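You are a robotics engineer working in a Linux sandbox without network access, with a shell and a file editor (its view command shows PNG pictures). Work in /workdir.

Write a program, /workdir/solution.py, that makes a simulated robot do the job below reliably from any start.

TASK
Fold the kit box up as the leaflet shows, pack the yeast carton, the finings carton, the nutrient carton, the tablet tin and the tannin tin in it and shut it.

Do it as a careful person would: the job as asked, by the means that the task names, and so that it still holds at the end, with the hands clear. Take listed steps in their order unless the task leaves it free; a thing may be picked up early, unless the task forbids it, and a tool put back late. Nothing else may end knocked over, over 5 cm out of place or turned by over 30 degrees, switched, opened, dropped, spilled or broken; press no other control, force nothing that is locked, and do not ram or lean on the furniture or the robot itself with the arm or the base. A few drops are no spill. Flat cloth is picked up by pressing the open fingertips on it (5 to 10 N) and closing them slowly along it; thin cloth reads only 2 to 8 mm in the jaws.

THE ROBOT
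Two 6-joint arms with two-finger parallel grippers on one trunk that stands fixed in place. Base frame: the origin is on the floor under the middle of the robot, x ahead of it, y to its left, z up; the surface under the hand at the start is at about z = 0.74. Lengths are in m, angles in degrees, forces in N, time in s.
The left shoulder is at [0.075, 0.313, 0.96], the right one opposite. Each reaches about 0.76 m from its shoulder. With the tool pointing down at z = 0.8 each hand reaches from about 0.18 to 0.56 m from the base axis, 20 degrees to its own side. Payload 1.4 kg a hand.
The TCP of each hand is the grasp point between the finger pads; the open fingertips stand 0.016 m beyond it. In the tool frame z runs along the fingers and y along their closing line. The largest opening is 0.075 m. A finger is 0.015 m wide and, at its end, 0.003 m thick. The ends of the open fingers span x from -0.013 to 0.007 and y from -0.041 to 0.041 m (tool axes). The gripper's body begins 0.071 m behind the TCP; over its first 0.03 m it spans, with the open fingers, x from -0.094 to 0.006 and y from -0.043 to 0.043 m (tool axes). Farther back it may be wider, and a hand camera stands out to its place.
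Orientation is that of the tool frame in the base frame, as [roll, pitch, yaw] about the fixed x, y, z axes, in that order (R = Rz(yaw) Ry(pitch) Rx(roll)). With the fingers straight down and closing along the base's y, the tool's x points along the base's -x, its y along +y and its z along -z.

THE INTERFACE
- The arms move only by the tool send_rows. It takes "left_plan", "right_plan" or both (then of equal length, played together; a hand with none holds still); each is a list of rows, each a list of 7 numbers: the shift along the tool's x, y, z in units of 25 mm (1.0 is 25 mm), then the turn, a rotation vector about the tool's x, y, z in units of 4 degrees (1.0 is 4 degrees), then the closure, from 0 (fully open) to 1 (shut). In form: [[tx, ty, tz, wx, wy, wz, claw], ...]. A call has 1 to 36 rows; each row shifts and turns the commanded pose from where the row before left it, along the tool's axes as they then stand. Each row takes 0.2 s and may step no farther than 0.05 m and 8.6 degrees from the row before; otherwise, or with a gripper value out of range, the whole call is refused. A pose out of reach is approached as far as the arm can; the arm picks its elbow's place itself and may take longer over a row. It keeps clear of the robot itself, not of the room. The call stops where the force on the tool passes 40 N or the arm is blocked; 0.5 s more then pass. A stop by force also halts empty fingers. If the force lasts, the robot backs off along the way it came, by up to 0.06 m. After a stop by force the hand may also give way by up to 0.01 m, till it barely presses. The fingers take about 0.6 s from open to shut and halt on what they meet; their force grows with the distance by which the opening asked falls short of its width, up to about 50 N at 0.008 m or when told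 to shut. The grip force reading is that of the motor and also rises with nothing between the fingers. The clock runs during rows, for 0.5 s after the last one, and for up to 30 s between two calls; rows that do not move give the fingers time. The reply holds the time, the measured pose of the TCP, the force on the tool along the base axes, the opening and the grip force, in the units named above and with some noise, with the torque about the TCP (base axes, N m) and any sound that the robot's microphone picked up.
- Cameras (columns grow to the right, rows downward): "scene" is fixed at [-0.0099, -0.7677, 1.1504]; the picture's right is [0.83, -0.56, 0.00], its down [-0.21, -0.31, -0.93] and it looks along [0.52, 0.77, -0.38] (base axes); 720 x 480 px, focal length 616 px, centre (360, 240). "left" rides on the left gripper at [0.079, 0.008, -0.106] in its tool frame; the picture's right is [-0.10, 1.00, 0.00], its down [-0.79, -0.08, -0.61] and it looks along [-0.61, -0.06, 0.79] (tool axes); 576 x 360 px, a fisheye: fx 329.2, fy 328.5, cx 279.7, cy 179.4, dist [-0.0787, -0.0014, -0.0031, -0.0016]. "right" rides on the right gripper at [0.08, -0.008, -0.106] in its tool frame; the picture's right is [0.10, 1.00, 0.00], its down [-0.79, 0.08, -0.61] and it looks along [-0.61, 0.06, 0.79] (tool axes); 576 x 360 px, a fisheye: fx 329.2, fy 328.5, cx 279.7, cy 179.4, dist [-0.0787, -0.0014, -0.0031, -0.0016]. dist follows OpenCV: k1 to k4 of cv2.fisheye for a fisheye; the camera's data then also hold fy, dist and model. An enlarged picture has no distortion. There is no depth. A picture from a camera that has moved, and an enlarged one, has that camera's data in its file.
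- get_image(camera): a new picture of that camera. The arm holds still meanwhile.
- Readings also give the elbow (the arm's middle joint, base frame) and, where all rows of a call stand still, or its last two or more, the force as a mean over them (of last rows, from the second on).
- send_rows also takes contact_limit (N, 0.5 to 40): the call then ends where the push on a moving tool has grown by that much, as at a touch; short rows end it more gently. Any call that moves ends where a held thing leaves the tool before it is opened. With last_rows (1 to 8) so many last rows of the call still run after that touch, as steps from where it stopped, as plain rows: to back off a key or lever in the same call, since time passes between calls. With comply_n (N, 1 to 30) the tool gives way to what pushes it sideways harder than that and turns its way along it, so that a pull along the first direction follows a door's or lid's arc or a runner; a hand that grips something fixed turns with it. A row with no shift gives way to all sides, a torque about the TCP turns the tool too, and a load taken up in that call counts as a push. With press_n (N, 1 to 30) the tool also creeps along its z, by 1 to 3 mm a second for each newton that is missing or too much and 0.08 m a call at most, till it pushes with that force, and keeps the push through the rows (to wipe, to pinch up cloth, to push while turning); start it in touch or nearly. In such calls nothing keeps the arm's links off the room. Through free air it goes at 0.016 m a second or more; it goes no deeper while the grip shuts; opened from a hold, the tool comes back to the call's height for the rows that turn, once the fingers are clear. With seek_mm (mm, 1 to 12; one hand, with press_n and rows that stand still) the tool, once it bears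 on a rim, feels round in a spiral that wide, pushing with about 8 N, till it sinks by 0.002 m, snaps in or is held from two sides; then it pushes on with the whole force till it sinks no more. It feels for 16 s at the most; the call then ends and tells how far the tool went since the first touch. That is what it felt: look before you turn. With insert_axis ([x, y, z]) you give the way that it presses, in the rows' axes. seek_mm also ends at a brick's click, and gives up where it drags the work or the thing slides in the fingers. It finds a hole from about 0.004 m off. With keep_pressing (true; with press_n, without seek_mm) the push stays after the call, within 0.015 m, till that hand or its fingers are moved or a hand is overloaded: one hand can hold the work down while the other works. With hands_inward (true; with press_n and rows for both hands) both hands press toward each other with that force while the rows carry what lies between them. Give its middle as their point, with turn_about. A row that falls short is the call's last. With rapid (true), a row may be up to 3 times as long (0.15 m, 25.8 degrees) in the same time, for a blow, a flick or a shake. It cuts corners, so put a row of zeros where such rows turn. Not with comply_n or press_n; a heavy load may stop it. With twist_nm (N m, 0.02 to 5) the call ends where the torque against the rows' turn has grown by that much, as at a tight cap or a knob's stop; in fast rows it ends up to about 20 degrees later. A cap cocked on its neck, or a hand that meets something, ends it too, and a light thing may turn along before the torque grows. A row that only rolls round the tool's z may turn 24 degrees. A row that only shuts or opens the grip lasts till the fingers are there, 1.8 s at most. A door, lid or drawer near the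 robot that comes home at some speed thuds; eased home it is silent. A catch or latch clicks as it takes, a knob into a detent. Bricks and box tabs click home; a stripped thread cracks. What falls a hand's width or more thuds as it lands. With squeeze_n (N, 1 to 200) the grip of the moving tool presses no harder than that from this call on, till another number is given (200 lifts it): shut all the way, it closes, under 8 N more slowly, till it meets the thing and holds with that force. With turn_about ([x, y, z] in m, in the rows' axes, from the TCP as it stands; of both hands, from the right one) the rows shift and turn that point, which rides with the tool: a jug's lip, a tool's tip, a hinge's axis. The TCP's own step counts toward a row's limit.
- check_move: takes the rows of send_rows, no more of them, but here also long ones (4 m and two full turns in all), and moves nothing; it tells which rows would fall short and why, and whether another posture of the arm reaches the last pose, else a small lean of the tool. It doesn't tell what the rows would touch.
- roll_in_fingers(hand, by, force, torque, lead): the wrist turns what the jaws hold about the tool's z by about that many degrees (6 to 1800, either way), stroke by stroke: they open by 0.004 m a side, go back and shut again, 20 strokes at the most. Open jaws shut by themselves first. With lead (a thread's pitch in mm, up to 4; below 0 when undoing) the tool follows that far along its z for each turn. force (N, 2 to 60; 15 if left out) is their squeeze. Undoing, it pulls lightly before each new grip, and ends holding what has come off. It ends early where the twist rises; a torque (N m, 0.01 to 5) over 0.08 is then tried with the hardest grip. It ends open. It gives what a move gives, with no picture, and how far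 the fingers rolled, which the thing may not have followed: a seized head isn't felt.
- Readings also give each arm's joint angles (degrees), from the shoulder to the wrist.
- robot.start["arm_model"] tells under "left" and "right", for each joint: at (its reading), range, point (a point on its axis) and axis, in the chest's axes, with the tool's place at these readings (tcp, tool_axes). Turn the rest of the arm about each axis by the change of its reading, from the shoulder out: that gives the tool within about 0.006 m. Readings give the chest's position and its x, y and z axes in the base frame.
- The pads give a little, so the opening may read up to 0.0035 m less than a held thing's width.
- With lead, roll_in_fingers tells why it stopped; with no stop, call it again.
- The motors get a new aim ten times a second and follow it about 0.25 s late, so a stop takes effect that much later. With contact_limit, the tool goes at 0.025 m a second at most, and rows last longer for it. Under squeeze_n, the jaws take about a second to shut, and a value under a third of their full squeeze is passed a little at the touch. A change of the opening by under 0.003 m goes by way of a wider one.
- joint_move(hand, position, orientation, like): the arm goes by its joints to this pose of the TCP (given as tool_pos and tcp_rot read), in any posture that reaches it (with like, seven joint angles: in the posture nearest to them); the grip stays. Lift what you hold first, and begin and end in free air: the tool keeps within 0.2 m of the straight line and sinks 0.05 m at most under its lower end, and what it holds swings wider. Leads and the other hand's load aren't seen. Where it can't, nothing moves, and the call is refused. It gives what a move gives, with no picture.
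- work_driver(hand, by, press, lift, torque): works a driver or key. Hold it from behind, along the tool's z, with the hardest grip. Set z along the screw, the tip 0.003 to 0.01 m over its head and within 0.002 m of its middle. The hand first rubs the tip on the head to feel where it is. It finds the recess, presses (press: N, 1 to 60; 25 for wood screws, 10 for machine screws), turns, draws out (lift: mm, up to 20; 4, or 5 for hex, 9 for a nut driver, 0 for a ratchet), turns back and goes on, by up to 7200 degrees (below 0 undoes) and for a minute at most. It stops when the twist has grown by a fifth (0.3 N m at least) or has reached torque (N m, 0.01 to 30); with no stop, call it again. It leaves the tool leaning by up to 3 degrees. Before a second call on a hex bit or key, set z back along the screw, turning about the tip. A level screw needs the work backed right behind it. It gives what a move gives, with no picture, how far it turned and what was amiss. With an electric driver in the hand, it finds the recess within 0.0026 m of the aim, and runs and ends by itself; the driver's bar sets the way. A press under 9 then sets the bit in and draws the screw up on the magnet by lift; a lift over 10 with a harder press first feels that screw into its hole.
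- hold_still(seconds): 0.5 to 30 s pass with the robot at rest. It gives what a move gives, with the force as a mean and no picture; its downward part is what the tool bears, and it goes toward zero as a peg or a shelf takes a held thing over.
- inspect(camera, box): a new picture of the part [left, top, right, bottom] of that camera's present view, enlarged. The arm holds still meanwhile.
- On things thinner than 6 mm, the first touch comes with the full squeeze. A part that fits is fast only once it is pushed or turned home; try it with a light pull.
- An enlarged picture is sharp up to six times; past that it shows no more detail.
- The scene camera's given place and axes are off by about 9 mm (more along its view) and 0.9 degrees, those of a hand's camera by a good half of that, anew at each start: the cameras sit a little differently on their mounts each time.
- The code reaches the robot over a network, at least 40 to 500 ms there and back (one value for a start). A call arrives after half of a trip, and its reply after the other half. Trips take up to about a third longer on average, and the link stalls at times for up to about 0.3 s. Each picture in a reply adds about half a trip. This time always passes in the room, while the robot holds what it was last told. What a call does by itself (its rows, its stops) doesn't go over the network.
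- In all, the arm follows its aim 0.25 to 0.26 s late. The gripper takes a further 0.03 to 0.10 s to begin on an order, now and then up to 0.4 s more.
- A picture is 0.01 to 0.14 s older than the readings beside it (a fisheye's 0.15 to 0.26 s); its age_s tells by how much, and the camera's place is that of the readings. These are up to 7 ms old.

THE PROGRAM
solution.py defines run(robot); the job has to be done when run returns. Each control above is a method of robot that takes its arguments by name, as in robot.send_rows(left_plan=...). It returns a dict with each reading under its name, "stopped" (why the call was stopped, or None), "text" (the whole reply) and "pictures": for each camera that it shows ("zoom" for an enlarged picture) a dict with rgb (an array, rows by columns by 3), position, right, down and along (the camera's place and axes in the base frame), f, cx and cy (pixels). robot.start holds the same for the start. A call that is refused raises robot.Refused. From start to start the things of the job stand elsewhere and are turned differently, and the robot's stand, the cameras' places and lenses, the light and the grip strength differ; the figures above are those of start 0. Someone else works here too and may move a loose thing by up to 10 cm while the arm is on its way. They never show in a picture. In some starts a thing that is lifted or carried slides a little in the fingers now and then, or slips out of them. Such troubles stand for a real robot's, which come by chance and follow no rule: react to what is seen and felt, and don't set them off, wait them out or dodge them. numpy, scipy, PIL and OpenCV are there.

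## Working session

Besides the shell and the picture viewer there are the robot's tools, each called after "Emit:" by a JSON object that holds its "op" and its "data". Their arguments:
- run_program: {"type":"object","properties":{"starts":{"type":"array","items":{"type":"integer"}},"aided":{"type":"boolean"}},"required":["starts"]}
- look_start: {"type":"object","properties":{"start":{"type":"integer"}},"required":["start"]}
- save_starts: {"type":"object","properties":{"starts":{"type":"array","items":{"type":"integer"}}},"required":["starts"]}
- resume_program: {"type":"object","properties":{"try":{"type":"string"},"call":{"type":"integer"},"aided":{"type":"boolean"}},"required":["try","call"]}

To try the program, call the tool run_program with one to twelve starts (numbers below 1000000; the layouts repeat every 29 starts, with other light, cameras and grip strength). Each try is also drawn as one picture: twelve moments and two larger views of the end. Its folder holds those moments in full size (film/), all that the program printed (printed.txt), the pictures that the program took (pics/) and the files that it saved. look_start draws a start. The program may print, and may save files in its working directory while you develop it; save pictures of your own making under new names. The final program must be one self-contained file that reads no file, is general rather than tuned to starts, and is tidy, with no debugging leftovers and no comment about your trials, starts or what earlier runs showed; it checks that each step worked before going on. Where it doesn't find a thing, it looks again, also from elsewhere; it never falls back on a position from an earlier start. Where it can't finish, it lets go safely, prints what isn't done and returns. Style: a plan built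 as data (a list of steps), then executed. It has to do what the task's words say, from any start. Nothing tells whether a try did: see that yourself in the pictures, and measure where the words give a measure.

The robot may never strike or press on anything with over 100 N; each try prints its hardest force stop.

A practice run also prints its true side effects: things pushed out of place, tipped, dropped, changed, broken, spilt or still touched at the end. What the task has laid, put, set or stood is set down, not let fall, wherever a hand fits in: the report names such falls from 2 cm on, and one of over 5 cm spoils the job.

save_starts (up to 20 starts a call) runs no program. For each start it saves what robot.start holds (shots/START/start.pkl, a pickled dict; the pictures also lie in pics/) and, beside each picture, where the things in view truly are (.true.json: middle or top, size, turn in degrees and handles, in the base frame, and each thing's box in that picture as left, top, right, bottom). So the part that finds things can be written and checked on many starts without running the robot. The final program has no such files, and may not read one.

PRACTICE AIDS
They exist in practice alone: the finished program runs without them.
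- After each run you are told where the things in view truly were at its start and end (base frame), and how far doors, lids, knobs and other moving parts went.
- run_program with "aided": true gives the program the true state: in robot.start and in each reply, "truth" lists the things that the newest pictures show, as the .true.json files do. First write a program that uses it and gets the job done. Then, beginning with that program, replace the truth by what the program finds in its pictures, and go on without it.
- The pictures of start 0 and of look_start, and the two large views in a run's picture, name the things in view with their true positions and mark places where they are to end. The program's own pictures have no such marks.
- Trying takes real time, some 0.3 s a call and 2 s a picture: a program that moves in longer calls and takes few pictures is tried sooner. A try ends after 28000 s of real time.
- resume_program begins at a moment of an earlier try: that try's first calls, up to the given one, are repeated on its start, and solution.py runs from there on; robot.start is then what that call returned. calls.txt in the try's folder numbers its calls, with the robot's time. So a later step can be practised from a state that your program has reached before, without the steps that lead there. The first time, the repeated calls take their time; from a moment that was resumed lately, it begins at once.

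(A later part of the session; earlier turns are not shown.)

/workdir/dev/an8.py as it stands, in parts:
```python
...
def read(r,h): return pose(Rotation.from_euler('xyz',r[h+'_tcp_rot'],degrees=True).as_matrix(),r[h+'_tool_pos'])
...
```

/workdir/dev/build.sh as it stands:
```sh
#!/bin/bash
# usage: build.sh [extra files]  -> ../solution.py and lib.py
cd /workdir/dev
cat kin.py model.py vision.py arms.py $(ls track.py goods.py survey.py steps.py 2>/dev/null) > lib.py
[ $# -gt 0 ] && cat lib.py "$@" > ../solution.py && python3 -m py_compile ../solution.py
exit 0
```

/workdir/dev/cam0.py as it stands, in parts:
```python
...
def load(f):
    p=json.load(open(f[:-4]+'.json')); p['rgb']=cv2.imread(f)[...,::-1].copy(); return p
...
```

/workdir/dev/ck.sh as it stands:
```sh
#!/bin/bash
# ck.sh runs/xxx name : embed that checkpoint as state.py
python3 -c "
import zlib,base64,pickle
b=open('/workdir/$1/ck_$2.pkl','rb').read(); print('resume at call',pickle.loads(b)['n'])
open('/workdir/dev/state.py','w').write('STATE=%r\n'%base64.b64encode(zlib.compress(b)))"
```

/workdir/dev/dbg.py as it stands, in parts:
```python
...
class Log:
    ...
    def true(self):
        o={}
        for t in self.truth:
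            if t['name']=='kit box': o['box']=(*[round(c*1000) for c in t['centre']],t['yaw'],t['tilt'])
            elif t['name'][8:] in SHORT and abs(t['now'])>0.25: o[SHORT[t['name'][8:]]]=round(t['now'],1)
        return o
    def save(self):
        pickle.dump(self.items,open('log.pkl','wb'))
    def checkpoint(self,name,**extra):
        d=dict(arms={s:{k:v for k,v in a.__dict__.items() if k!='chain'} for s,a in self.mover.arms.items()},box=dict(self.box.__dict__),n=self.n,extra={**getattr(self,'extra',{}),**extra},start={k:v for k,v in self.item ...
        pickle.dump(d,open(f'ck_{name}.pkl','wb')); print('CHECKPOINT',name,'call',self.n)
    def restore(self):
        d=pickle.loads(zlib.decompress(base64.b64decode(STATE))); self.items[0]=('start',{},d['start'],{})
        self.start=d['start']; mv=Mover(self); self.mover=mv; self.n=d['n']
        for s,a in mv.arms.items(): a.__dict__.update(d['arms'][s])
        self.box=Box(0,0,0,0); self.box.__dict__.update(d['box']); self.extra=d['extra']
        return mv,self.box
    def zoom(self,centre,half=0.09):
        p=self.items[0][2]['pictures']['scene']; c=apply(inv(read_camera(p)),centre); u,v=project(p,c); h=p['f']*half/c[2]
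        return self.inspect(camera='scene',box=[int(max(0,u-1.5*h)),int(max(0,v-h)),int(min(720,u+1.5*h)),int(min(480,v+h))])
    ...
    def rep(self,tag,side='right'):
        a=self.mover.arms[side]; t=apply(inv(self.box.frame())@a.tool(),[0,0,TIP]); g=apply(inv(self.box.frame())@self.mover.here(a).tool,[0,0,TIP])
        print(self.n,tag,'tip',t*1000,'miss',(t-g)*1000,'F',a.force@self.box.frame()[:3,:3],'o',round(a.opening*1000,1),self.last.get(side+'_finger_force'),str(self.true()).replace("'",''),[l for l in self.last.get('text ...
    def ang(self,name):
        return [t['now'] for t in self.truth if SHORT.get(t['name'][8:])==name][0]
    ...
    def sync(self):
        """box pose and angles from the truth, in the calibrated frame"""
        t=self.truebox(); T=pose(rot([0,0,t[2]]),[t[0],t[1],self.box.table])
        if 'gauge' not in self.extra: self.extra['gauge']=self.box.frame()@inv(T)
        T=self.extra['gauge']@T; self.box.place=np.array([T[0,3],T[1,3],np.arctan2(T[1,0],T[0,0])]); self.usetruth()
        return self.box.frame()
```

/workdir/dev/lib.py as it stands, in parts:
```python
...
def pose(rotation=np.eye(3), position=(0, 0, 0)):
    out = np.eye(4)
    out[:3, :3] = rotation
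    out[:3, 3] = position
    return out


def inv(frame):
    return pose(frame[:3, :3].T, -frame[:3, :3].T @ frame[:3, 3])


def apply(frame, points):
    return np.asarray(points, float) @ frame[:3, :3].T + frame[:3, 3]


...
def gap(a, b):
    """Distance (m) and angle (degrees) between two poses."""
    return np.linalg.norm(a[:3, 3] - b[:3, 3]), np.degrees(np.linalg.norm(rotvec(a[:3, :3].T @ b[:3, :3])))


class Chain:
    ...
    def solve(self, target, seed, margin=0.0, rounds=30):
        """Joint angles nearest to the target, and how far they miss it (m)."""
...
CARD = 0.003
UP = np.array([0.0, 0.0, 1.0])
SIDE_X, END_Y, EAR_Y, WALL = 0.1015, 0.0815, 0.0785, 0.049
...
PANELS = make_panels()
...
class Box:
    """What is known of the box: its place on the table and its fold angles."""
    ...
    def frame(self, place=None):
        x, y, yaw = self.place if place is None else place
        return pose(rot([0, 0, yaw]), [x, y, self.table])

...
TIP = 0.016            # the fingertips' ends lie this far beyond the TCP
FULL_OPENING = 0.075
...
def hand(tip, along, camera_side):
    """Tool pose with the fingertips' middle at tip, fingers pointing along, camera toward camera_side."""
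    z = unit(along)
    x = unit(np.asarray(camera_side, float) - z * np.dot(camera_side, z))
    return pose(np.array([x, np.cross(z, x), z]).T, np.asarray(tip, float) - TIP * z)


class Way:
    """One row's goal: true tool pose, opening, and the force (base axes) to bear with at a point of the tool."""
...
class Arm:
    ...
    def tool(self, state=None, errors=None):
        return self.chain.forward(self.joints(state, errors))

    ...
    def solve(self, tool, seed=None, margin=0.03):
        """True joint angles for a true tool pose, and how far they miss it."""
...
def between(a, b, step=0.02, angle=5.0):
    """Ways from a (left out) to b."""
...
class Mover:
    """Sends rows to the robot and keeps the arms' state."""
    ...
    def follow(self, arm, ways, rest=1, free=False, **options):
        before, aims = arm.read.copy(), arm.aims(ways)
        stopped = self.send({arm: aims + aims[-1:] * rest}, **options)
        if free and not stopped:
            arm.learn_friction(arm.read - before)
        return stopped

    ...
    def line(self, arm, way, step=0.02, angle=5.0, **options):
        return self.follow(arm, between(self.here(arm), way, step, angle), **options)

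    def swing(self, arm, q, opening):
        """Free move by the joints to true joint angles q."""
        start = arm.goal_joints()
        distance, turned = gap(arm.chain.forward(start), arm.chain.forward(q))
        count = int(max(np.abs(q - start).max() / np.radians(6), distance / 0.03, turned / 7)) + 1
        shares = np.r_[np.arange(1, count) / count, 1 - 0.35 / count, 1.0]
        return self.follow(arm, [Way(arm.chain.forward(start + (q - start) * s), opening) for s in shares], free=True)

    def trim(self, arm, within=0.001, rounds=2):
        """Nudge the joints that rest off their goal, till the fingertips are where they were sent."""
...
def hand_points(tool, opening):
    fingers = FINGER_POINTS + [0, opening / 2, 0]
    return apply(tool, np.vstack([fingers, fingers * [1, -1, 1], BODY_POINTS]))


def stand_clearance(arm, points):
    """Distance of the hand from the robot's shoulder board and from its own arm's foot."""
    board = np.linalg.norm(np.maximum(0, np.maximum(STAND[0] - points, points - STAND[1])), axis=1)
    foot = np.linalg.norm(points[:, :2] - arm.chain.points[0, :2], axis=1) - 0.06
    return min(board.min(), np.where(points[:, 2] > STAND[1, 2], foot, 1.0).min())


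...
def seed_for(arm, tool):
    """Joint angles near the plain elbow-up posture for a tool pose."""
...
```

View /workdir/shots/5/pics/000_scene.png

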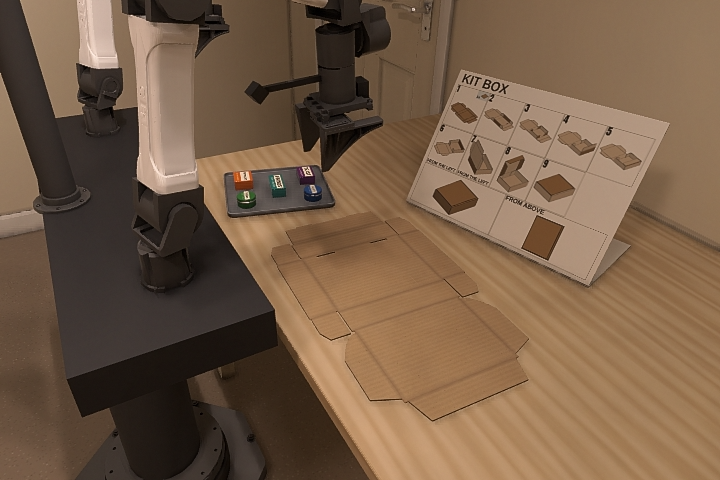

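```bash
cd /workdir; ls runs/018_start5 runs/018_start5/pics pics; cat shots/5/pics/000_scene.true.json | head -c 5000
```

```text
pics:
blank0.png
m.png
m1.png
m2.png

runs/018_start5:
calls.txt
ck_side2.pkl
film
film.png
log.pkl
pics
printed.txt
solution.py

runs/018_start5/pics:
235_zoom.json
235_zoom.png
259_zoom.json
259_zoom.png
{"time_s": 0.0, "things": [{"name": "kit box", "centre": [0.402, -0.283, 0.741], "size": [0.203, 0.163, 0.003], "yaw": 177.0, "tilt": 0, "foot_top_z": [0.74, 0.743], "box": [301, 235, 443, 313]}, {"name": "yeast carton", "centre": [0.449, 0.094, 0.754], "size": [0.055, 0.036, 0.02], "yaw": -105.0, "tilt": 0, "foot_top_z": [0.744, 0.764], "box": [296, 166, 315, 185]}, {"name": "kit box inside", "top": [0.402, -0.285, 0.743], "size": [0.176, 0.126], "yaw": 177.0}, {"name": "finings carton", "centre": [0.369, 0.073, 0.755], "size": [0.07, 0.03, 0.022], "yaw": -105.0, "tilt": 0, "foot_top_z": [0.744, 0.766], "box": [268, 174, 286, 198]}, {"name": "nutrient carton", "centre": [0.311, 0.132, 0.755], "size": [0.05, 0.04, 0.022], "yaw": -105.0, "tilt": 0, "foot_top_z": [0.744, 0.766], "box": [233, 171, 253, 191]}, {"name": "tablet tin", "centre": [0.425, 0.004, 0.755], "size": [0.04, 0.04, 0.022], "yaw": -105.0, "tilt": 0, "foot_top_z": [0.744, 0.766], "box": [304, 185, 322, 202]}, {"name": "tannin tin", "centre": [0.286, 0.042, 0.755], "size": [0.04, 0.04, 0.022], "yaw": -105.0, "tilt": 0, "foot_top_z": [0.744, 0.766], "box": [237, 191, 256, 209]}, {"name": "kit box right front ear", "centre": [0.283, -0.168, 0.741], "handles": [[0.288, -0.146, 0.741]], "moves": "turns", "axis": [1.0, -0.06, 0.0], "pivot": [0.28, -0.197, 0.741], "now": -0.0, "shut_open": [90.0, 0.0], "box": [271, 244, 300, 266]}, {"name": "kit box front wall", "centre": [0.408, -0.177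, 0.741], "moves": "turns", "axis": [1.0, -0.06, 0.0], "pivot": [0.407, -0.202, 0.741], "now": -0.0, "shut_open": [90.0, 0.0], "box": [291, 222, 397, 259]}, {"name": "kit box wall top", "centre": [0.41, -0.149, 0.741], "moves": "turns", "axis": [1.0, -0.06, 0.0], "pivot": [0.41, -0.153, 0.741], "now": -0.0, "shut_open": [90.0, 0.0], "box": [293, 222, 383, 245]}, {"name": "kit box right side", "centre": [0.276, -0.275, 0.741], "moves": "turns", "axis": [0.06, 1.0, 0.0], "pivot": [0.301, -0.277, 0.741], "now": 0.0, "shut_open": [90.0, 0.0], "box": [277, 260, 338, 320]}, {"name": "kit box inner wall", "centre": [0.412, -0.122, 0.741], "handles": [[0.413, -0.106, 0.741]], "moves": "turns", "axis": [1.0, -0.06, 0.0], "pivot": [0.41, -0.146, 0.741], "now": -0.0, "shut_open": [90.0, 0.0], "box": [286, 211, 382, 244]}, {"name": "kit box right back ear", "centre": [0.27, -0.381, 0.741], "handles": [[0.273, -0.402, 0.741]], "moves": "turns", "axis": [-1.0, 0.06, 0.0], "pivot": [0.271, -0.354, 0.741], "now": 0.0, "shut_open": [90.0, 0.0], "box": [311, 311, 351, 341]}, {"name": "kit box back wall", "centre": [0.396, -0.389, 0.741], "moves": "turns", "axis": [-1.0, 0.06, 0.0], "pivot": [0.397, -0.364, 0.741], "now": -0.0, "shut_open": [90.0, 0.0], "box": [339, 280, 460, 332]}, {"name": "kit box left front ear", "centre": [0.534, -0.183, 0.741], "handles": [[0.526, -0.16, 0.741]], "moves": "turns", "axis": [1.0, -0.06, 0.0], "pivot": [0.533, -0.212, 0.741], "now": -0.0, "shut_open": [90.0, 0.0], "box": [385, 217, 417, 235]}, {"name": "kit box left side", "centre": [0.528, -0.29, 0.741], "moves": "turns", "axis": [-0.06, -1.0, 0.0], "pivot": [0.503, -0.289, 0.741], "now": 0.0, "shut_open": [90.0, 0.0], "box": [398, 230, 465, 279]}]}
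```

```bash
cd /workdir
cat > dev/pinch1.py <<'E'
class Pinch:
    """planar geometry at a crease; the inner fingertip's back corner is pinned d inside the crease"""
    def __init__(s,B,hinge,out,cam,L,d):
        s.B,s.h,s.out,s.cam,s.L,s.d=B,np.array([*hinge,0.]),np.array([*out,0.]),np.array([*cam,0.]),L,d
    def way(s,tilt,opening,F=0,share=1,lift=0,ask=None):
        t=np.radians(tilt); y=np.cos(t)*s.out+np.sin(t)*UP; z=np.sin(t)*s.out-np.cos(t)*UP
        T=hand(s.h-s.d*s.out+(CARD+lift)*UP+(opening/2+.003)*y,z,s.cam); k=np.sign(T[:3,1]@y)
        return Way(s.B@T,opening if ask is None else ask,[0,0,-F],[0,-k*(opening/2+.002)*(2*share-1),TIP])
    def span(s,tilt,fold):
        t,f=np.radians([tilt,fold])
        if fold<=tilt+90: return s.d*np.cos(t)+s.L*np.cos(f-t)+.0015*abs(np.sin(f-t))-.0015*np.sin(t)-.003
        return (.0015+s.d*np.sin(f)+.0015*np.cos(f))/np.sin(f-t)-.003
    def depth(s,tilt,fold):
        t,f=np.radians([tilt,fold]); return s.L*np.sin(f-t)-s.d*np.sin(t)
    def fold(s,tilt,depth):
        return tilt+np.degrees(np.arcsin(np.clip((depth+s.d*np.sin(np.radians(tilt)))/s.L,-1,1)))
    def measure(s,arm,tilt=0):
        t=apply(inv(s.B)@arm.tool(),[0,0,TIP]); s.d=arm.opening/2+.003-(t-s.h)@s.out
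    def state(s,arm):
        """pin distance, pin height, tilt"""
        T=inv(s.B)@arm.tool(); y=T[:3,1]*np.sign(T[:3,1]@s.out); p=apply(T,[0,0,TIP])-(arm.opening/2+.003)*y
        return round(-(p-s.h)@s.out*1000,1),round(p[2]*1000-3,1),round(np.degrees(np.arcsin(y[2])))
E
cat > dev/exp11.py <<'E'
def run(robot):
    robot=Log(robot); mv,box=robot.restore(); arm=mv.arms['right']; s=-1; name='side-'
    def st():
        p.B=robot.sync(); o=(round(robot.ang(name),1),robot.last['right_finger_force'],round(arm.opening*1000,1),*p.state(arm)); p.B=B; return o
    for D,T,goal in ((.033,40,150),(.056,30,175)):
        B=robot.sync(); C=apply(B,[s*.09,0,.03]); F=10
        p=Pinch(B,(s*SIDE_X,0),(s,0),(0,1),.0485,D); O=.075
        mv.line(arm,p.way(4,O,lift=.06),.015,free=True); mv.line(arm,p.way(4,O,lift=.015),.012,free=True); mv.line(arm,p.way(4,O,lift=.007),.004,free=True); mv.trim(arm)
        mv.follow(arm,[p.way(4,O,lift=.003),p.way(4,O,lift=.001),p.way(4,O,3),p.way(4,O,6),p.way(4,O,F)]); print('pin',st())
        f0=robot.ang(name)
        sched=[(4,a) for a in np.linspace(f0,85,3)[1:]]+[(t,90+t) for t in np.linspace(4,T,4)[1:]]+[(T,a) for a in np.arange(90+T+10,goal+1,10)]
        last=p.way(4,O,F)
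        for t,a in sched:
            o=min(O,p.span(t,a)); o=o if abs(o-last.opening)>=.003 else last.opening
            w=p.way(t,o,F); ways=between(last,w,.01,5)
            stop=mv.follow(arm,ways,rest=2,squeeze_n=20); last=w; print((round(t),round(a),round(o*1000)),st(),stop or '')
        robot.zoom(C,.06); robot.hold_still(seconds=3); print('held',st())
        mv.line(arm,p.way(T,.07,F),.01,rest=2); print('open',st())
        mv.line(arm,p.way(4,.075,3),.01); mv.line(arm,p.way(4,.075,lift=.07),.015); robot.rep('up')
    robot.save()
E
cd dev; ./ck.sh runs/016_start5 side; ./build.sh dbg.py state.py pinch1.py exp11.py
```

```text
resume at call 170
```

Emit:
{"op": "resume_program", "data": {"try": "016_start5", "call": 170, "aided": true}}

```text
start 5: the program ran to its end; ended at 376 s after 39 calls; force stops 0; side effects: none; picture: runs/019_start5/film.png
truly, at the start (base frame, m): kit box middle [0.402, -0.283, 0.741], turned 177.0 degrees; yeast carton middle [0.449, 0.094, 0.754], turned -105.0 degrees; kit box inside top [0.402, -0.285, 0.743], turned 177.0 degrees; finings carton middle [0.369, 0.073, 0.755], turned -105.0 degrees; nutrient carton middle [0.311, 0.132, 0.755], turned -105.0 degrees; tablet tin middle [0.425, 0.004, 0.755], turned -105.0 degrees; tannin tin middle [0.286, 0.042, 0.755], turned -105.0 degrees; kit box right front ear middle [0.283, -0.168, 0.741], turned to -0.0 degrees (shut 90.0, open 0.0); kit box front wall middle [0.408, -0.177, 0.741], turned to -0.0 degrees (shut 90.0, open 0.0); kit box wall top middle [0.41, -0.149, 0.741], turned to -0.0 degrees (shut 90.0, open 0.0); kit box right side middle [0.276, -0.275, 0.741], turned to 0.0 degrees (shut 90.0, open 0.0); kit box inner wall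 middle [0.412, -0.122, 0.741], turned to -0.0 degrees (shut 90.0, open 0.0); kit box right back ear middle [0.27, -0.381, 0.741], turned to 0.0 degrees (shut 90.0, open 0.0); kit box back wall middle [0.396, -0.389, 0.741], turned to -0.0 degrees (shut 90.0, open 0.0); kit box left front ear middle [0.534, -0.183, 0.741], turned to -0.0 degrees (shut 90.0, open 0.0); kit box left side middle [0.528, -0.29, 0.741], turned to 0.0 degrees (shut 90.0, open 0.0)
truly, at the end (base frame, m): kit box middle [0.358, -0.277, 0.741], turned 179.0 degrees; yeast carton middle [0.449, 0.094, 0.754], turned -105.0 degrees; kit box inside top [0.358, -0.279, 0.743], turned 179.0 degrees; finings carton middle [0.369, 0.073, 0.755], turned -105.0 degrees; nutrient carton middle [0.311, 0.132, 0.755], turned -105.0 degrees; tablet tin middle [0.425, 0.004, 0.755], turned -105.0 degrees; tannin tin middle [0.286, 0.042, 0.755], turned -105.0 degrees; kit box left side middle [0.482, -0.279, 0.75], turned to 20.9 degrees (shut 90.0, open 0.0); kit box left back ear middle [0.48, -0.385, 0.75], turned to 0.2 degrees (shut 90.0, open 0.0); kit box left front ear middle [0.484, -0.172, 0.75], turned to 0.2 degrees (shut 90.0, open 0.0); kit box back wall middle [0.356, -0.383, 0.741], turned to -0.0 degrees (shut 90.0, open 0.0); kit box front wall middle [0.359, -0.171, 0.742], turned to 0.0 degrees (shut 90.0, open 0.0); kit box wall top middle [0.36, -0.143, 0.742], turned to -0.0 degrees (shut 90.0, open 0.0); kit box inner wall middle [0.36, -0.115, 0.742], turned to -0.0 degrees (shut 90.0, open 0.0); kit box right side middle [0.233, -0.275, 0.75], turned to 19.3 degrees (shut 90.0, open 0.0); kit box left lid wing middle [0.47, -0.489, 0.742], turned to 0.3 degrees (shut 90.0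, open 0.0)
truly, parts that move: kit box right front ear turns from 90 (shut) to 0 (open) degrees: -0 at the start, -0.1 to -0 on the way, -0.1 at the end; kit box front wall turns from 90 (shut) to 0 (open) degrees: -0 at the start, -0 to 0.1 on the way, 0 at the end; kit box wall top turns from 90 (shut) to 0 (open) degrees: -0 at the start, -0 to -0 on the way, -0 at the end; kit box right side turns from 90 (shut) to 0 (open) degrees: 0 at the start, 0 to 19.3 on the way, 19.3 at the end; kit box inner wall turns from 90 (shut) to 0 (open) degrees: -0 at the start, -0 to -0 on the way, -0 at the end; kit box right back ear turns from 90 (shut) to 0 (open) degrees: 0 at the start, 0 to 0.1 on the way, 0.1 at the end; kit box back wall turns from 90 (shut) to 0 (open) degrees: -0 at the start, -0 to 0.2 on the way, -0 at the end; kit box left front ear turns from 90 (shut) to 0 (open) degrees: -0 at the start, -0 to 0.2 on the way, 0.2 at the end
pin (7.5, 0.0, 74.8, np.float64(30.8), np.float64(-1.0), 4)
(4, 46, 67) (9.0, 0.0, 66.8, np.float64(29.6), np.float64(-1.3), 5) 
(4, 85, 39) (14.7, 0.1, 45.1, np.float64(30.1), np.float64(-1.2), 6) 
(16, 106, 30) (21.0, 0.0, 28.9, np.float64(31.7), np.float64(-1.2), 17) 
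(28, 118, 30) (21.1, 0.0, 29.2, np.float64(32.4), np.float64(-1.6), 28) 
(40, 130, 23) (21.1, 0.1, 22.0, np.float64(33.8), np.float64(-2.4), 40) 
(40, 140, 19) (21.1, 0.0, 18.2, np.float64(34.3), np.float64(-2.7), 40) 
(40, 150, 15) (21.1, 0.1, 14.4, np.float64(33.7), np.float64(-2.9), 39) 
held (21.1, 0.1, 14.4, np.float64(33.7), np.float64(-2.9), 39)
open (21.1, 0.1, 69.5, np.float64(31.8), np.float64(-1.9), 38)
188 up tip [-112.5    3.    72.4] miss [ 1.6  0.2 -3.4] F [-0.9  0.4 -1.4] o 74.4 0.0 {box: (361, -278, 742, 179.0, 0), side-: 23.3, wing-: 0.3} 
pin (13.5, 0.0, 74.4, np.float64(57.7), np.float64(-0.6), 3)
(4, 49, 75) (13.5, 0.2, 74.4, np.float64(57.7), np.float64(-0.6), 3) 
(4, 85, 62) (20.9, 0.1, 61.7, np.float64(57.6), np.float64(-0.8), 4) 
(13, 103, 53) (21.0, 0.0, 52.4, np.float64(58.2), np.float64(-0.7), 13) 
(21, 111, 53) (21.0, 0.0, 52.6, np.float64(59.0), np.float64(-0.9), 21) 
(30, 120, 46) (21.0, 0.1, 46.1, np.float64(59.3), np.float64(-0.8), 29) 
(30, 130, 41) (21.0, 0.1, 41.4, np.float64(59.8), np.float64(-1.2), 29) 
(30, 140, 36) (21.0, 0.0, 35.0, np.float64(59.3), np.float64(-1.1), 29) 
(30, 150, 30) (21.0, 0.0, 28.8, np.float64(59.3), np.float64(-0.8), 29) 
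(30, 160, 22) (21.1, 0.0, 21.8, np.float64(58.7), np.float64(-1.0), 29) 
(30, 170, 12) (21.1, 0.1, 11.4, np.float64(58.2), np.float64(-1.0), 30) 
held (21.1, 0.1, 11.4, np.float64(58.2), np.float64(-1.0), 30)
open (21.1, 0.0, 69.1, np.float64(57.9), np.float64(-0.9), 29)
209 up tip [-88.2   0.2  73.6] miss [ 0.9 -0.7 -2.2] F [ 0.5 -0.1  0. ] o 73.4 0.2 {box: (358, -277, 741, 179.0, 0), side-: 20.9, side+: 19.3, wing-: 0.3}
```

```bash
cd /workdir; tail -n 8 runs/016_start5/printed.txt | cut -c1-260; echo; head -n 4 runs/017_start5/printed.txt | cut -c1-260; echo; head -n 4 runs/018_start5/printed.txt | cut -c1-260; for r in 016 017 018 019; do echo $r; sed -n '168,172p' runs/${r}_start5/calls.txt | cut -c1-200; done
```

```text
160 untilt tip [-125.8   -1.3    1.3] miss [-1.1 -1.3 -1.7] F [ 1.7 -1.   7.8] o 59.7 0.0 {box: (373, -278, 741, 178.0, 0), side-: 35.1, back ear-: 0.3, front: 0.3} 
d 0.0025676212585449693 rest 35.1
[(0, 35.1, 0.0, 44.2, 13), (15, 45.1, 4.4, 41.4, 13), (30, 56.5, 13.5, 39.3, 12), (45, 73.3, 8.8, 37.9, 23), (75.5, 16.5, 38.0, 23)]
167 untilt tip [-126.2   -1.6    1.5] miss [-1.6 -1.5 -1.5] F [ 1.7 -0.3  8.8] o 59.8 0.0 {box: (368, -278, 741, 178.0, 0), side-: 41.5, back ear-: 0.3} 
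168 up tip [-121.6    0.4   75.7] miss [ 0.6  0.5 -7.2] F [-0.9 -1.  -0.7] o 59.9 0.5 {box: (368, -278, 742, 178.0, 0), side-: 41.5, back ear-: 0.3} 
170 10s tip [-121.6    0.4   75.7] miss [ 0.6  0.5 -7.2] F [-0.9 -1.  -0.7] o 59.9 0.5 {box: (368, -278, 742, 178.0, 0), side-: 41.5, back ear-: 0.3} 
CHECKPOINT side call 170
171 40s tip [-121.6    0.4   75.7] miss [ 0.6  0.5 -7.2] F [-0.9 -1.  -0.7] o 59.9 0.5 {box: (368, -278, 742, 178.0, 0), side-: 41.5, back ear-: 0.3} 

173 down tip [-122.     0.3    1.5] miss [ 3.7  0.4 -1.5] F [-1.2 -0.6 12.3] o 50.5 0.0 {box: (368, -278, 741, 178.0, 0), side-: 41.5, back ear-: 0.3} 
  STOP call 176 stopped in row 4 (right hand): the held thing left the tool; the commanded pose is now the measured one | clock: 318.1
  STOP call 177 stopped in row 4 (right hand): the held thing left the tool; the commanded pose is now the measured one | clock: 319.7
[(45.4, 2.7, 35.5, 10), (57.7, 3.2, 26.3, 11), (67.8, 2.6, 18.6, 10), (81.0, 2.7, 8.5, 7), (90.7, 28.5, 2.4, 6)]

90 1 [(89.8, 44.7, 2.5, 8), (89.8, 44.7, 2.5, 8), (90.2, 44.7, 2.5, 8), (48.4, 0.7, 50.0, 4), (48.4, 0.1, 50.0, -1)] (363, -277, 741, 179.0, 0)
90 30 [(90.4, 33.1, 2.3, 6), (90.4, 33.1, 2.3, 6), (90.7, 33.1, 2.3, 6), (52.6, 0.2, 49.7, 5), (52.6, 0.0, 49.7, -2)] (360, -278, 741, 180.0, 0)
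120 1 [(90.5, 32.5, 2.1, 5), (111.7, 33.5, 2.8, 6), (112.1, 33.5, 2.8, 6), (63.8, 1.0, 49.9, 6), (63.7, 0.0, 50.0, -1)] (349, -281, 742, -180.0, 0)
120 30 [(90.8, 32.9, 2.4, 5), (112.5, 32.8, 2.7, 5), (113.9, 32.8, 2.7, 5), (67.0, 1.0, 50.3, 6), (67.0, 0.2, 50.2, -2)] (340, -282, 742, 180.0, 0)
016
168 296.1 s send_rows
169 296.5 s inspect
170 307.4 s hold_still
171 338.4 s hold_still
017
168 296.1 s send_rows
169 296.5 s inspect
170 307.4 s hold_still
171 309.4 s send_rows
172 311.4 s send_rows
018
168 296.1 s send_rows
169 296.5 s inspect
170 307.4 s hold_still
171 309.4 s send_rows
172 311.4 s send_rows
019
168 296.1 s send_rows
169 296.5 s inspect
170 307.4 s hold_still
171 308.9 s send_rows
172 310.8 s send_rows
```

```bash
cd /workdir
cat > dev/fold0.py <<'E'


# ---------------------------------------------------------------- folding with one hand
class Crease:
    """A crease in cross-section: the inner fingertip pins the parent panel, the outer one works the flap.

    pin is that fingertip's distance from the crease, tilt the hand's lean toward the parent.
    """

    def __init__(self, box, name, length, along, camera_side, pin):
        self.frame, self.length, self.pin = box.frame(), length, pin
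        self.out = np.array([*PANELS[name][2], 0.0])
        self.across = np.abs(self.out[[1, 0, 2]])
        self.point = np.array([*PANELS[name][1], 0.0]) * np.abs(self.out) + along * self.across
        self.camera_side = camera_side * self.across

    def way(self, tilt, opening, press=0.0, share=1.0, lift=0.0):
        t = np.radians(tilt)
        closing, pointing = np.cos(t) * self.out + np.sin(t) * UP, np.sin(t) * self.out - np.cos(t) * UP
        tool = hand(self.point - self.pin * self.out + (CARD + lift) * UP + (opening / 2 + 0.003) * closing,
                    pointing, self.camera_side)
        bearing = -np.sign(tool[:3, 1] @ closing) * (opening / 2 + 0.002) * (2 * share - 1)
        return Way(self.frame @ tool, opening, [0, 0, -press], [0, bearing, TIP])

    def span(self, tilt, fold):
        """The opening at which the outer finger holds the flap at this fold."""
        t, f = np.radians([tilt, fold])
        if fold <= tilt + 90:
            return (self.pin * np.cos(t) + self.length * np.cos(f - t) - 0.003
                    + CARD / 2 * (abs(np.sin(f - t)) - np.sin(t)))
        return (self.pin * np.sin(f) + CARD / 2 * (1 + np.cos(f))) / np.sin(f - t) - 0.003

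    def carried(self, tilt, rest):
        """The fold at this tilt, if the flap's edge stays where it met the pad of the upright hand."""
        sine = np.sin(np.radians(rest)) + self.pin / self.length * np.sin(np.radians(tilt))
        return tilt + np.degrees(np.arcsin(min(1.0, sine)))

    def measure(self, arm):
        tool = inv(self.frame) @ arm.tool()
        closing = tool[:3, 1] * np.sign(tool[:3, 1] @ self.out)
        corner = apply(tool, [0, 0, TIP]) - (arm.opening / 2 + 0.003) * closing
        return (self.point - corner) @ self.out, corner[2] - CARD, np.degrees(np.arcsin(closing[2]))


def ease(arm, ways):
    """How far (radians) the joints keep from their ends along the ways; below 0 where they cannot be followed."""
    q, least = seed_for(arm, ways[0].tool), 1.0
    for way in ways:
        q, miss = arm.solve(way.tool, q)
        free = np.minimum(q - arm.errors[:6] - arm.chain.low, arm.chain.high + arm.errors[:6] - q).min()
        room = stand_clearance(arm, hand_points(way.tool, way.opening)) - 0.02
        least = min(least, free - 0.03 - 20 * miss, 10 * room)
    return least


def stepped(ways):
    """The same ways, with no change of the opening by less than 3.5 mm."""
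    last = ways[-1].opening
    for way in ways[::-1]:
        last = way.opening = way.opening if abs(way.opening - last) >= 0.0035 else last
    return ways


class Job:
    def __init__(self, robot, mover, box):
        self.robot, self.mover, self.box = robot, mover, box
        self.left, self.right = mover.arms['left'], mover.arms['right']

    def locate(self):
        self.robot.sync()

    def tip_height(self, arm):
        return hand_points(arm.tool(), arm.opening)[:, 2].min() - self.box.table

    def travel(self, arm, way, clear=0.075):
        """Up, over and down to a way in free air."""
        mover, here = self.mover, self.mover.here(arm)
        def raised(w):
            low = hand_points(w.tool, w.opening)[:, 2].min() - self.box.table
            return Way(pose(position=max(0.0, clear - low) * UP) @ w.tool, w.opening)
        if gap(here.tool, raised(here).tool)[0] > 0.002:
            mover.line(arm, raised(here), free=True)
        q, _ = arm.solve(raised(way).tool, seed_for(arm, way.tool))
        mover.swing(arm, q, way.opening)
        if gap(way.tool, raised(way).tool)[0] > 0.002:
            mover.line(arm, way, 0.012, free=True)

    def set_down(self, arm, crease, tilt, opening, press, share):
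        """Bring the fingertips down on the card without dragging it."""
        mover = self.mover
        self.travel(arm, crease.way(tilt, opening, lift=0.015))
        mover.line(arm, crease.way(tilt, opening, lift=0.007), 0.004, free=True)
        mover.trim(arm)
        mover.follow(arm, [crease.way(tilt, opening, lift=0.003), crease.way(tilt, opening, lift=0.001)]
                     + [crease.way(tilt, opening, force, share) for force in (3, 3, press / 2, press)])

    def creases(self, arm, name, length, alongs, pin, tilts):
        """The easiest way to take this crease, and the greatest of the tilts that the arm can give it."""
        for tilt in tilts:
            options = [Crease(self.box, name, length, along * side, side, pin) for along in alongs for side in (1, -1)]
            eases = [ease(arm, [c.way(t, 0.05, lift=h) for t, h in ((0, 0.06), (0, 0), (tilt / 2, 0), (tilt, 0))]) for c in options]
            if max(eases) > 0.03:
                break
        return options[int(np.argmax(eases))], tilt

    def pinch_up(self, arm, name, length, alongs=(0.0,), squeeze=17):
        """Break a flat crease: squeeze the flap's edge against the pinned parent and lean the hand."""
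        mover, log = self.mover, self.robot
        crease, lean = self.creases(arm, name, length, alongs, 0.006, (45, 40, 35, 30))
        opening, ask = length + 0.015, length - 0.018
        self.set_down(arm, crease, -3, opening, 14, 0.4)
        crease.pin = crease.measure(arm)[0]
        def squeezing(tilt, press, share):
            way = crease.way(tilt, crease.span(tilt, tilt + 8) - 0.002, press, share)
            way.opening = ask
            return way
        for _ in range(2):
            if not mover.follow(arm, [squeezing(-3, 14, 0.4)], rest=5, squeeze_n=squeeze): break
        out = [self.st(arm, crease, name)]
        crease.pin = crease.measure(arm)[0]
        mover.follow(arm, [squeezing(t, 19, min(0.9, 0.5 + (t + 3) / 12)) for t in (0, 3, 6, 9, 12, 15, 18, 21)])
        out.append(self.st(arm, crease, name))
        held = arm.opening > ask + 0.003
        tilt = 21
        if held:
            tilt = lean
            mover.follow(arm, [squeezing(t, 19 - (t - 21) / 4, 1) for t in np.linspace(25, lean, 6)])
            out.append(self.st(arm, crease, name))
        mover.follow(arm, [crease.way(t, opening, 6) for t in (tilt, tilt, *np.linspace(tilt, 0, 8))], squeeze_n=8)
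        mover.line(arm, crease.way(0, opening, lift=0.07), 0.015, free=True)
        print('pinch', name, lean, out, '->', log.ang(name))
        return held

    def sweep_over(self, arm, name, length, goal, alongs=(0.0,), rest=None, verbose=False):
        """Fold a raised flap over to the goal angle."""
        mover, log = self.mover, self.robot
        rest = self.box.angles[name] if rest is None else rest
        pin = min(length + 0.007, FULL_OPENING - 0.005 - length * np.cos(np.radians(min(rest, 90))))
        crease, lean = self.creases(arm, name, length, alongs, pin, (48, 44, 40, 35, 30) if pin < length else (30, 25))
        self.set_down(arm, crease, 1, FULL_OPENING, 12, 1)
        out = [self.st(arm, crease, name)]
        crease.pin = crease.measure(arm)[0]
        tilts = np.linspace(0, lean, 10)
        folds = [min(t + 88, crease.carried(t, rest) + 6 + max(0, crease.carried(t, rest) - t - 45)) for t in tilts]
        ways = [crease.way(t, min(FULL_OPENING, crease.span(t, f)), 12) for t, f in zip(tilts, folds)]
        mover.follow(arm, stepped(ways), squeeze_n=10); out.append(self.st(arm, crease, name))
        last = max(0.0, crease.span(lean, goal))
        ways = stepped([crease.way(lean, o, 12) for o in np.linspace(ways[-1].opening, last, 8)])
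        for part in ([ways] if not verbose else [[w] for w in ways]):
            for _ in range(3):
                if not mover.follow(arm, part, rest=3, squeeze_n=20): break
            out.append(self.st(arm, crease, name))
        if verbose: log.zoom(apply(crease.frame, crease.point + 0.02 * UP), 0.06)
        mover.follow(arm, between(crease.way(lean, arm.opening, 8), crease.way(lean, 0.06, 8), 0.008)
                     + between(crease.way(lean, 0.06, 8), crease.way(0, FULL_OPENING, 4)))
        mover.line(arm, crease.way(0, FULL_OPENING, lift=0.07), 0.015, free=True)
        print('sweep', name, 'pin', round(pin * 1000), lean, out, '->', log.ang(name))

    def st(self, arm, crease, name):
        log = self.robot; keep = crease.frame; crease.frame = log.sync(); m = crease.measure(arm); crease.frame = keep
        return f"a{log.ang(name):.0f} g{log.last['right_finger_force']:.0f} o{arm.opening*1000:.0f} pin{m[0]*1000:.0f}/{m[1]*1000:.0f} t{m[2]:.0f} F{arm.force[2]:.0f}"

    def fold_up(self, arm, name, length, rest, goal, alongs=(0.0,), verbose=False):
        for _ in range(6):
            self.locate()
            now = self.box.angles[name]
            if now >= rest:
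                return True
            if now < 14:
                self.pinch_up(arm, name, length, alongs)
            else:
                self.sweep_over(arm, name, length, goal, alongs, verbose=verbose)
        return False
E
cat > dev/exp12.py <<'E'
def run(robot):
    robot=Log(robot); mv,box=robot.restore(); job=Job(robot,mv,box); arm=job.right
    job.fold_up(arm,'side-',.0485,82,165,verbose=True); robot.rep('far')
    job.fold_up(arm,'side+',.0485,82,155); robot.rep('near')
    robot.checkpoint('sides')
    robot.save()
E
cd dev; ./ck.sh runs/007_start5 cal; ./build.sh dbg.py state.py fold0.py exp12.py
```

```text
resume at call 33
```

Emit:
{"op": "resume_program", "data": {"try": "007_start5", "call": 33, "aided": true}}

```text
start 5: the program ran to its end; ended at 339 s after 127 calls; force stops 0; side effects: none; picture: runs/020_start5/film.png
truly, at the start (base frame, m): kit box middle [0.402, -0.283, 0.741], turned 177.0 degrees; yeast carton middle [0.449, 0.094, 0.754], turned -105.0 degrees; kit box inside top [0.402, -0.285, 0.743], turned 177.0 degrees; finings carton middle [0.369, 0.073, 0.755], turned -105.0 degrees; nutrient carton middle [0.311, 0.132, 0.755], turned -105.0 degrees; tablet tin middle [0.425, 0.004, 0.755], turned -105.0 degrees; tannin tin middle [0.286, 0.042, 0.755], turned -105.0 degrees; kit box right front ear middle [0.283, -0.168, 0.741], turned to -0.0 degrees (shut 90.0, open 0.0); kit box front wall middle [0.408, -0.177, 0.741], turned to -0.0 degrees (shut 90.0, open 0.0); kit box wall top middle [0.41, -0.149, 0.741], turned to -0.0 degrees (shut 90.0, open 0.0); kit box right side middle [0.276, -0.275, 0.741], turned to 0.0 degrees (shut 90.0, open 0.0); kit box inner wall middle [0.412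, -0.122, 0.741], turned to -0.0 degrees (shut 90.0, open 0.0); kit box right back ear middle [0.27, -0.381, 0.741], turned to 0.0 degrees (shut 90.0, open 0.0); kit box back wall middle [0.396, -0.389, 0.741], turned to -0.0 degrees (shut 90.0, open 0.0); kit box left front ear middle [0.534, -0.183, 0.741], turned to -0.0 degrees (shut 90.0, open 0.0); kit box left side middle [0.528, -0.29, 0.741], turned to 0.0 degrees (shut 90.0, open 0.0)
truly, at the end (base frame, m): kit box middle [0.402, -0.29, 0.741], turned 176.0 degrees; yeast carton middle [0.449, 0.094, 0.754], turned -105.0 degrees; kit box inside top [0.402, -0.291, 0.743], turned 176.0 degrees; finings carton middle [0.369, 0.073, 0.755], turned -105.0 degrees; nutrient carton middle [0.311, 0.132, 0.755], turned -105.0 degrees; tablet tin middle [0.425, 0.004, 0.755], turned -105.0 degrees; tannin tin middle [0.286, 0.042, 0.755], turned -105.0 degrees; kit box right side middle [0.297, -0.282, 0.766], turned to 80.3 degrees (shut 90.0, open 0.0); kit box right back ear middle [0.289, -0.388, 0.766], turned to -1.1 degrees (shut 90.0, open 0.0); kit box right front ear middle [0.304, -0.175, 0.766], turned to -1.1 degrees (shut 90.0, open 0.0); kit box back wall middle [0.395, -0.396, 0.742], turned to 0.0 degrees (shut 90.0, open 0.0); kit box front wall middle [0.41, -0.184, 0.742], turned to 0.0 degrees (shut 90.0, open 0.0); kit box wall top middle [0.412, -0.156, 0.742], turned to -0.1 degrees (shut 90.0, open 0.0); kit box inner wall middle [0.413, -0.128, 0.742], turned to 0.0 degrees (shut 90.0, open 0.0); kit box right lid wing middle [0.273, -0.492, 0.742], turned to 0.2 degrees (shut 90.0, open 0.0); kit box left side middle [0.528, -0.298, 0.742], turned to 0.1 degrees (shut 90.0, open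 0.0)
truly, parts that move: kit box right front ear turns from 90 (shut) to 0 (open) degrees: -0 at the start, -2.4 to 0.3 on the way, -1.1 at the end; kit box front wall turns from 90 (shut) to 0 (open) degrees: -0 at the start, -0 to 0.5 on the way, 0 at the end; kit box wall top turns from 90 (shut) to 0 (open) degrees: -0 at the start, -0.1 to -0 on the way, -0.1 at the end; kit box right side turns from 90 (shut) to 0 (open) degrees: 0 at the start, 0 to 136.3 on the way, 80.3 at the end; kit box inner wall turns from 90 (shut) to 0 (open) degrees: -0 at the start, -0 to -0 on the way, 0 at the end; kit box right back ear turns from 90 (shut) to 0 (open) degrees: 0 at the start, -2.4 to 0.3 on the way, -1.1 at the end; kit box back wall turns from 90 (shut) to 0 (open) degrees: -0 at the start, -0 to 0.1 on the way, 0 at the end; kit box left front ear turns from 90 (shut) to 0 (open) degrees: -0 at the start, -0 to 0.9 on the way, 0.7 at the end
pinch side- 45 ['a1 g8 o47 pin2/-2 t-2 F14', 'a0 g0 o30 pin2/-4 t20 F16'] -> 0.0
pinch side- 45 ['a0 g5 o45 pin-0/-2 t-2 F11', 'a0 g0 o30 pin-3/-3 t20 F14'] -> 0.0
pinch side- 45 ['a0 g5 o45 pin-0/-2 t-2 F10', 'a-0 g0 o29 pin-5/-3 t21 F11'] -> 0.0
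pinch side- 45 ['a1 g13 o44 pin-1/-2 t-2 F12', 'a0 g0 o30 pin4/-3 t20 F16'] -> 0.0
pinch side- 45 ['a0 g4 o44 pin-1/-2 t-2 F10', 'a0 g0 o30 pin-3/-3 t20 F13'] -> 0.0
pinch side- 45 ['a1 g6 o45 pin0/-2 t-2 F10', 'a0 g0 o30 pin-4/-3 t21 F12'] -> 0.0
95 far tip [-138.4    0.8   72.1] miss [-0.1  0.9 -0.9] F [-0.5 -0.8 -1.1] o 63.8 0.1 {box: (383, -284, 742, 177.0, 0), back ear-: 0.9, front ear-: 0.7} 
pinch side+ 45 ['a0 g14 o50 pin3/0 t-2 F21', 'a25 g15 o46 pin1/-0 t22 F21', 'a48 g15 o45 pin3/-1 t45 F15'] -> 18.9
sweep side+ pin 24 44 ['a19 g0 o75 pin23/0 t1 F17', 'a68 g2 o47 pin9/-1 t45 F10', 'a68 g16 o40 pin3/1 t49 F16'] -> 34.7
  STOP call 124 stopped in row 7 (right hand): the held thing left the tool; the commanded pose is now the measured one | clock: 261.9
sweep side+ pin 30 44 ['a35 g0 o73 pin25/0 t2 F16', 'a109 g0 o35 pin25/-2 t46 F13', 'a132 g0 o8 pin15/-2 t46 F12'] -> 76.1
sweep side+ pin 56 30 ['a76 g0 o73 pin53/0 t1 F18', 'a116 g0 o46 pin54/-0 t30 F7', 'a136 g3 o26 pin41/-1 t32 F9'] -> 78.4
sweep side+ pin 56 30 ['a78 g0 o73 pin56/-0 t1 F17', 'a118 g0 o48 pin57/-1 t29 F8', 'a136 g3 o26 pin44/0 t32 F9'] -> 79.8
sweep side+ pin 56 30 ['a80 g0 o73 pin51/-0 t1 F21', 'a118 g0 o44 pin54/-1 t30 F10', 'a136 g3 o24 pin42/0 t32 F9'] -> 80.3
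160 near tip [87.3  1.3 72.5] miss [-3.3  2.3 -0.5] F [ 0.3 -0.1 -0.9] o 74.9 0.1 {box: (402, -290, 741, 176.0, 0), side+: 80.3, back ear+: -1.1, front ear+: -1.1} 
CHECKPOINT sides call 160
```

```bash
cd /workdir
cd dev; cat > t1.py <<'E'
import pickle,json,sys
exec(open('lib.py').read())
np.set_printoptions(precision=2,suppress=True,linewidth=200)
class R: pass
for s in range(20):
    st=pickle.load(open(f'../shots/{s}/start.pkl','rb')); r=R(); r.start=st
    T={}
    for c in ('scene','left','right'):
        for t in json.load(open(f'../shots/{s}/pics/000_{c}.true.json'))['things']: T[t['name']]=t
    b=T['kit box']; box=Box(*b['centre'][:2],np.radians(b['yaw']),.74); mv=Mover(r); L=mv.arms['left']
    end=apply(box.frame(),[0,-.16,0]) if abs(b['yaw'])>90 else apply(box.frame(),[0,.22,0])
    f=T.get('finings carton',{})
    print(s,b['centre'][:2],b['yaw'],'hold dist',round(np.linalg.norm(end[:2]-L.chain.points[0,:2]),3),'floor dist L',round(np.linalg.norm(box.place[:2]-L.chain.points[0,:2]),3),'R',round(np.linalg.norm(box.place[:2]-mv.arms['right'].chain.points[0,:2]),3),'tray',f.get('centre',[0,0])[:2],f.get('yaw'),'bases',L.chain.points[0],mv.arms['right'].chain.points[0], np.array(st['chest position']))
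print([k for k in T])
E
python3 t1.py
```

```text
0 [0.34, -0.196] 10.0 hold dist 0.369 floor dist L 0.57 R 0.299 tray [0.528, 0.218] 77.0 bases [0.06 0.3  0.92] [ 0.06 -0.3   0.92] [-0.   -0.    0.96]
1 [0.412, -0.04] 179.0 hold dist 0.398 floor dist L 0.489 R 0.437 tray [0.443, 0.303] 170.0 bases [0.06 0.3  0.92] [ 0.06 -0.3   0.92] [0.   0.   0.96]
2 [0.294, -0.079] -167.0 hold dist 0.298 floor dist L 0.446 R 0.322 tray [0.369, 0.262] 63.0 bases [0.06 0.3  0.92] [ 0.06 -0.3   0.92] [0.   0.   0.96]
3 [0.391, -0.335] 8.0 hold dist 0.514 floor dist L 0.716 R 0.333 tray [0.475, 0.173] -174.0 bases [0.06 0.3  0.92] [ 0.06 -0.3   0.92] [ 0.   -0.    0.96]
4 [0.454, -0.101] -179.0 hold dist 0.46 floor dist L 0.562 R 0.441 tray [0.44, 0.318] -19.0 bases [0.06 0.3  0.92] [ 0.06 -0.3   0.92] [-0.    0.    0.96]
5 [0.402, -0.283] 177.0 hold dist 0.55 floor dist L 0.676 R 0.342 tray [0.369, 0.073] -105.0 bases [0.06 0.3  0.92] [ 0.06 -0.3   0.92] [-0.    0.    0.96]
6 [0.301, -0.288] 172.0 hold dist 0.504 floor dist L 0.635 R 0.241 tray [0.462, 0.189] 161.0 bases [0.06 0.3  0.92] [ 0.06 -0.3   0.92] [-0.   -0.    0.96]
7 [0.476, -0.212] -174.0 hold dist 0.533 floor dist L 0.66 R 0.425 tray [0.566, 0.172] 130.0 bases [0.06 0.3  0.92] [ 0.06 -0.3   0.92] [-0.    0.    0.96]
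8 [0.346, -0.168] 177.0 hold dist 0.426 floor dist L 0.549 R 0.315 tray [0.488, 0.255] 48.0 bases [0.06 0.3  0.92] [ 0.06 -0.3   0.92] [-0.   -0.    0.96]
9 [0.331, -0.194] 154.0 hold dist 0.489 floor dist L 0.563 R 0.291 tray [0.514, 0.154] 45.0 bases [0.06 0.3  0.92] [ 0.06 -0.3   0.92] [ 0.   -0.    0.96]
10 [0.277, -0.329] 4.0 hold dist 0.457 floor dist L 0.666 R 0.219 tray [0.406, 0.144] 167.0 bases [0.06 0.3  0.92] [ 0.06 -0.3   0.92] [0.   0.   0.96]
11 [0.427, -0.236] -160.0 hold dist 0.496 floor dist L 0.65 R 0.373 tray [0.508, 0.112] 128.0 bases [0.06 0.3  0.92] [ 0.06 -0.3   0.92] [-0.    0.    0.96]
12 [0.392, -0.08] 173.0 hold dist 0.416 floor dist L 0.505 R 0.398 tray [0.528, 0.227] -12.0 bases [0.06 0.3  0.92] [ 0.06 -0.3   0.92] [-0.    0.    0.96]
13 [0.36, -0.288] -163.0 hold dist 0.504 floor dist L 0.66 R 0.3 tray [0.381, 0.176] -120.0 bases [0.06 0.3  0.92] [ 0.06 -0.3   0.92] [-0.    0.    0.96]
14 [0.307, -0.121] -165.0 hold dist 0.336 floor dist L 0.488 R 0.305 tray [0.273, 0.221] 148.0 bases [0.06 0.3  0.92] [ 0.06 -0.3   0.92] [ 0.   -0.    0.96]
15 [0.434, -0.269] 175.0 hold dist 0.564 floor dist L 0.681 R 0.375 tray [0.575, 0.167] 153.0 bases [0.06 0.3  0.92] [ 0.06 -0.3   0.92] [-0.   -0.    0.96]
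16 [0.414, -0.171] 165.0 hold dist 0.507 floor dist L 0.589 R 0.377 tray [0.426, 0.198] 137.0 bases [0.06 0.3  0.92] [ 0.06 -0.3   0.92] [0.   0.   0.96]
17 [0.462, -0.195] -180.0 hold dist 0.523 floor dist L 0.638 R 0.415 tray [0.611, 0.292] 20.0 bases [0.06 0.3  0.92] [ 0.06 -0.3   0.92] [ 0.   -0.    0.96]
18 [0.334, -0.183] 171.0 hold dist 0.442 floor dist L 0.555 R 0.298 tray [0.335, 0.198] -39.0 bases [0.06 0.3  0.92] [ 0.06 -0.3   0.92] [ 0.   -0.    0.96]
19 [0.408, -0.305] -162.0 hold dist 0.542 floor dist L 0.698 R 0.348 tray [0.536, 0.091] -7.0 bases [0.06 0.3  0.92] [ 0.06 -0.3   0.92] [ 0.   -0.    0.96]
['kit box', 'yeast carton', 'kit box inside', 'finings carton', 'nutrient carton', 'tablet tin', 'tannin tin', 'kit box front wall', 'kit box wall top', 'kit box inner wall', 'kit box left front ear', 'kit box right front ear', 'kit box left side', 'kit box right side', 'kit box back wall', 'kit box left back ear']
```

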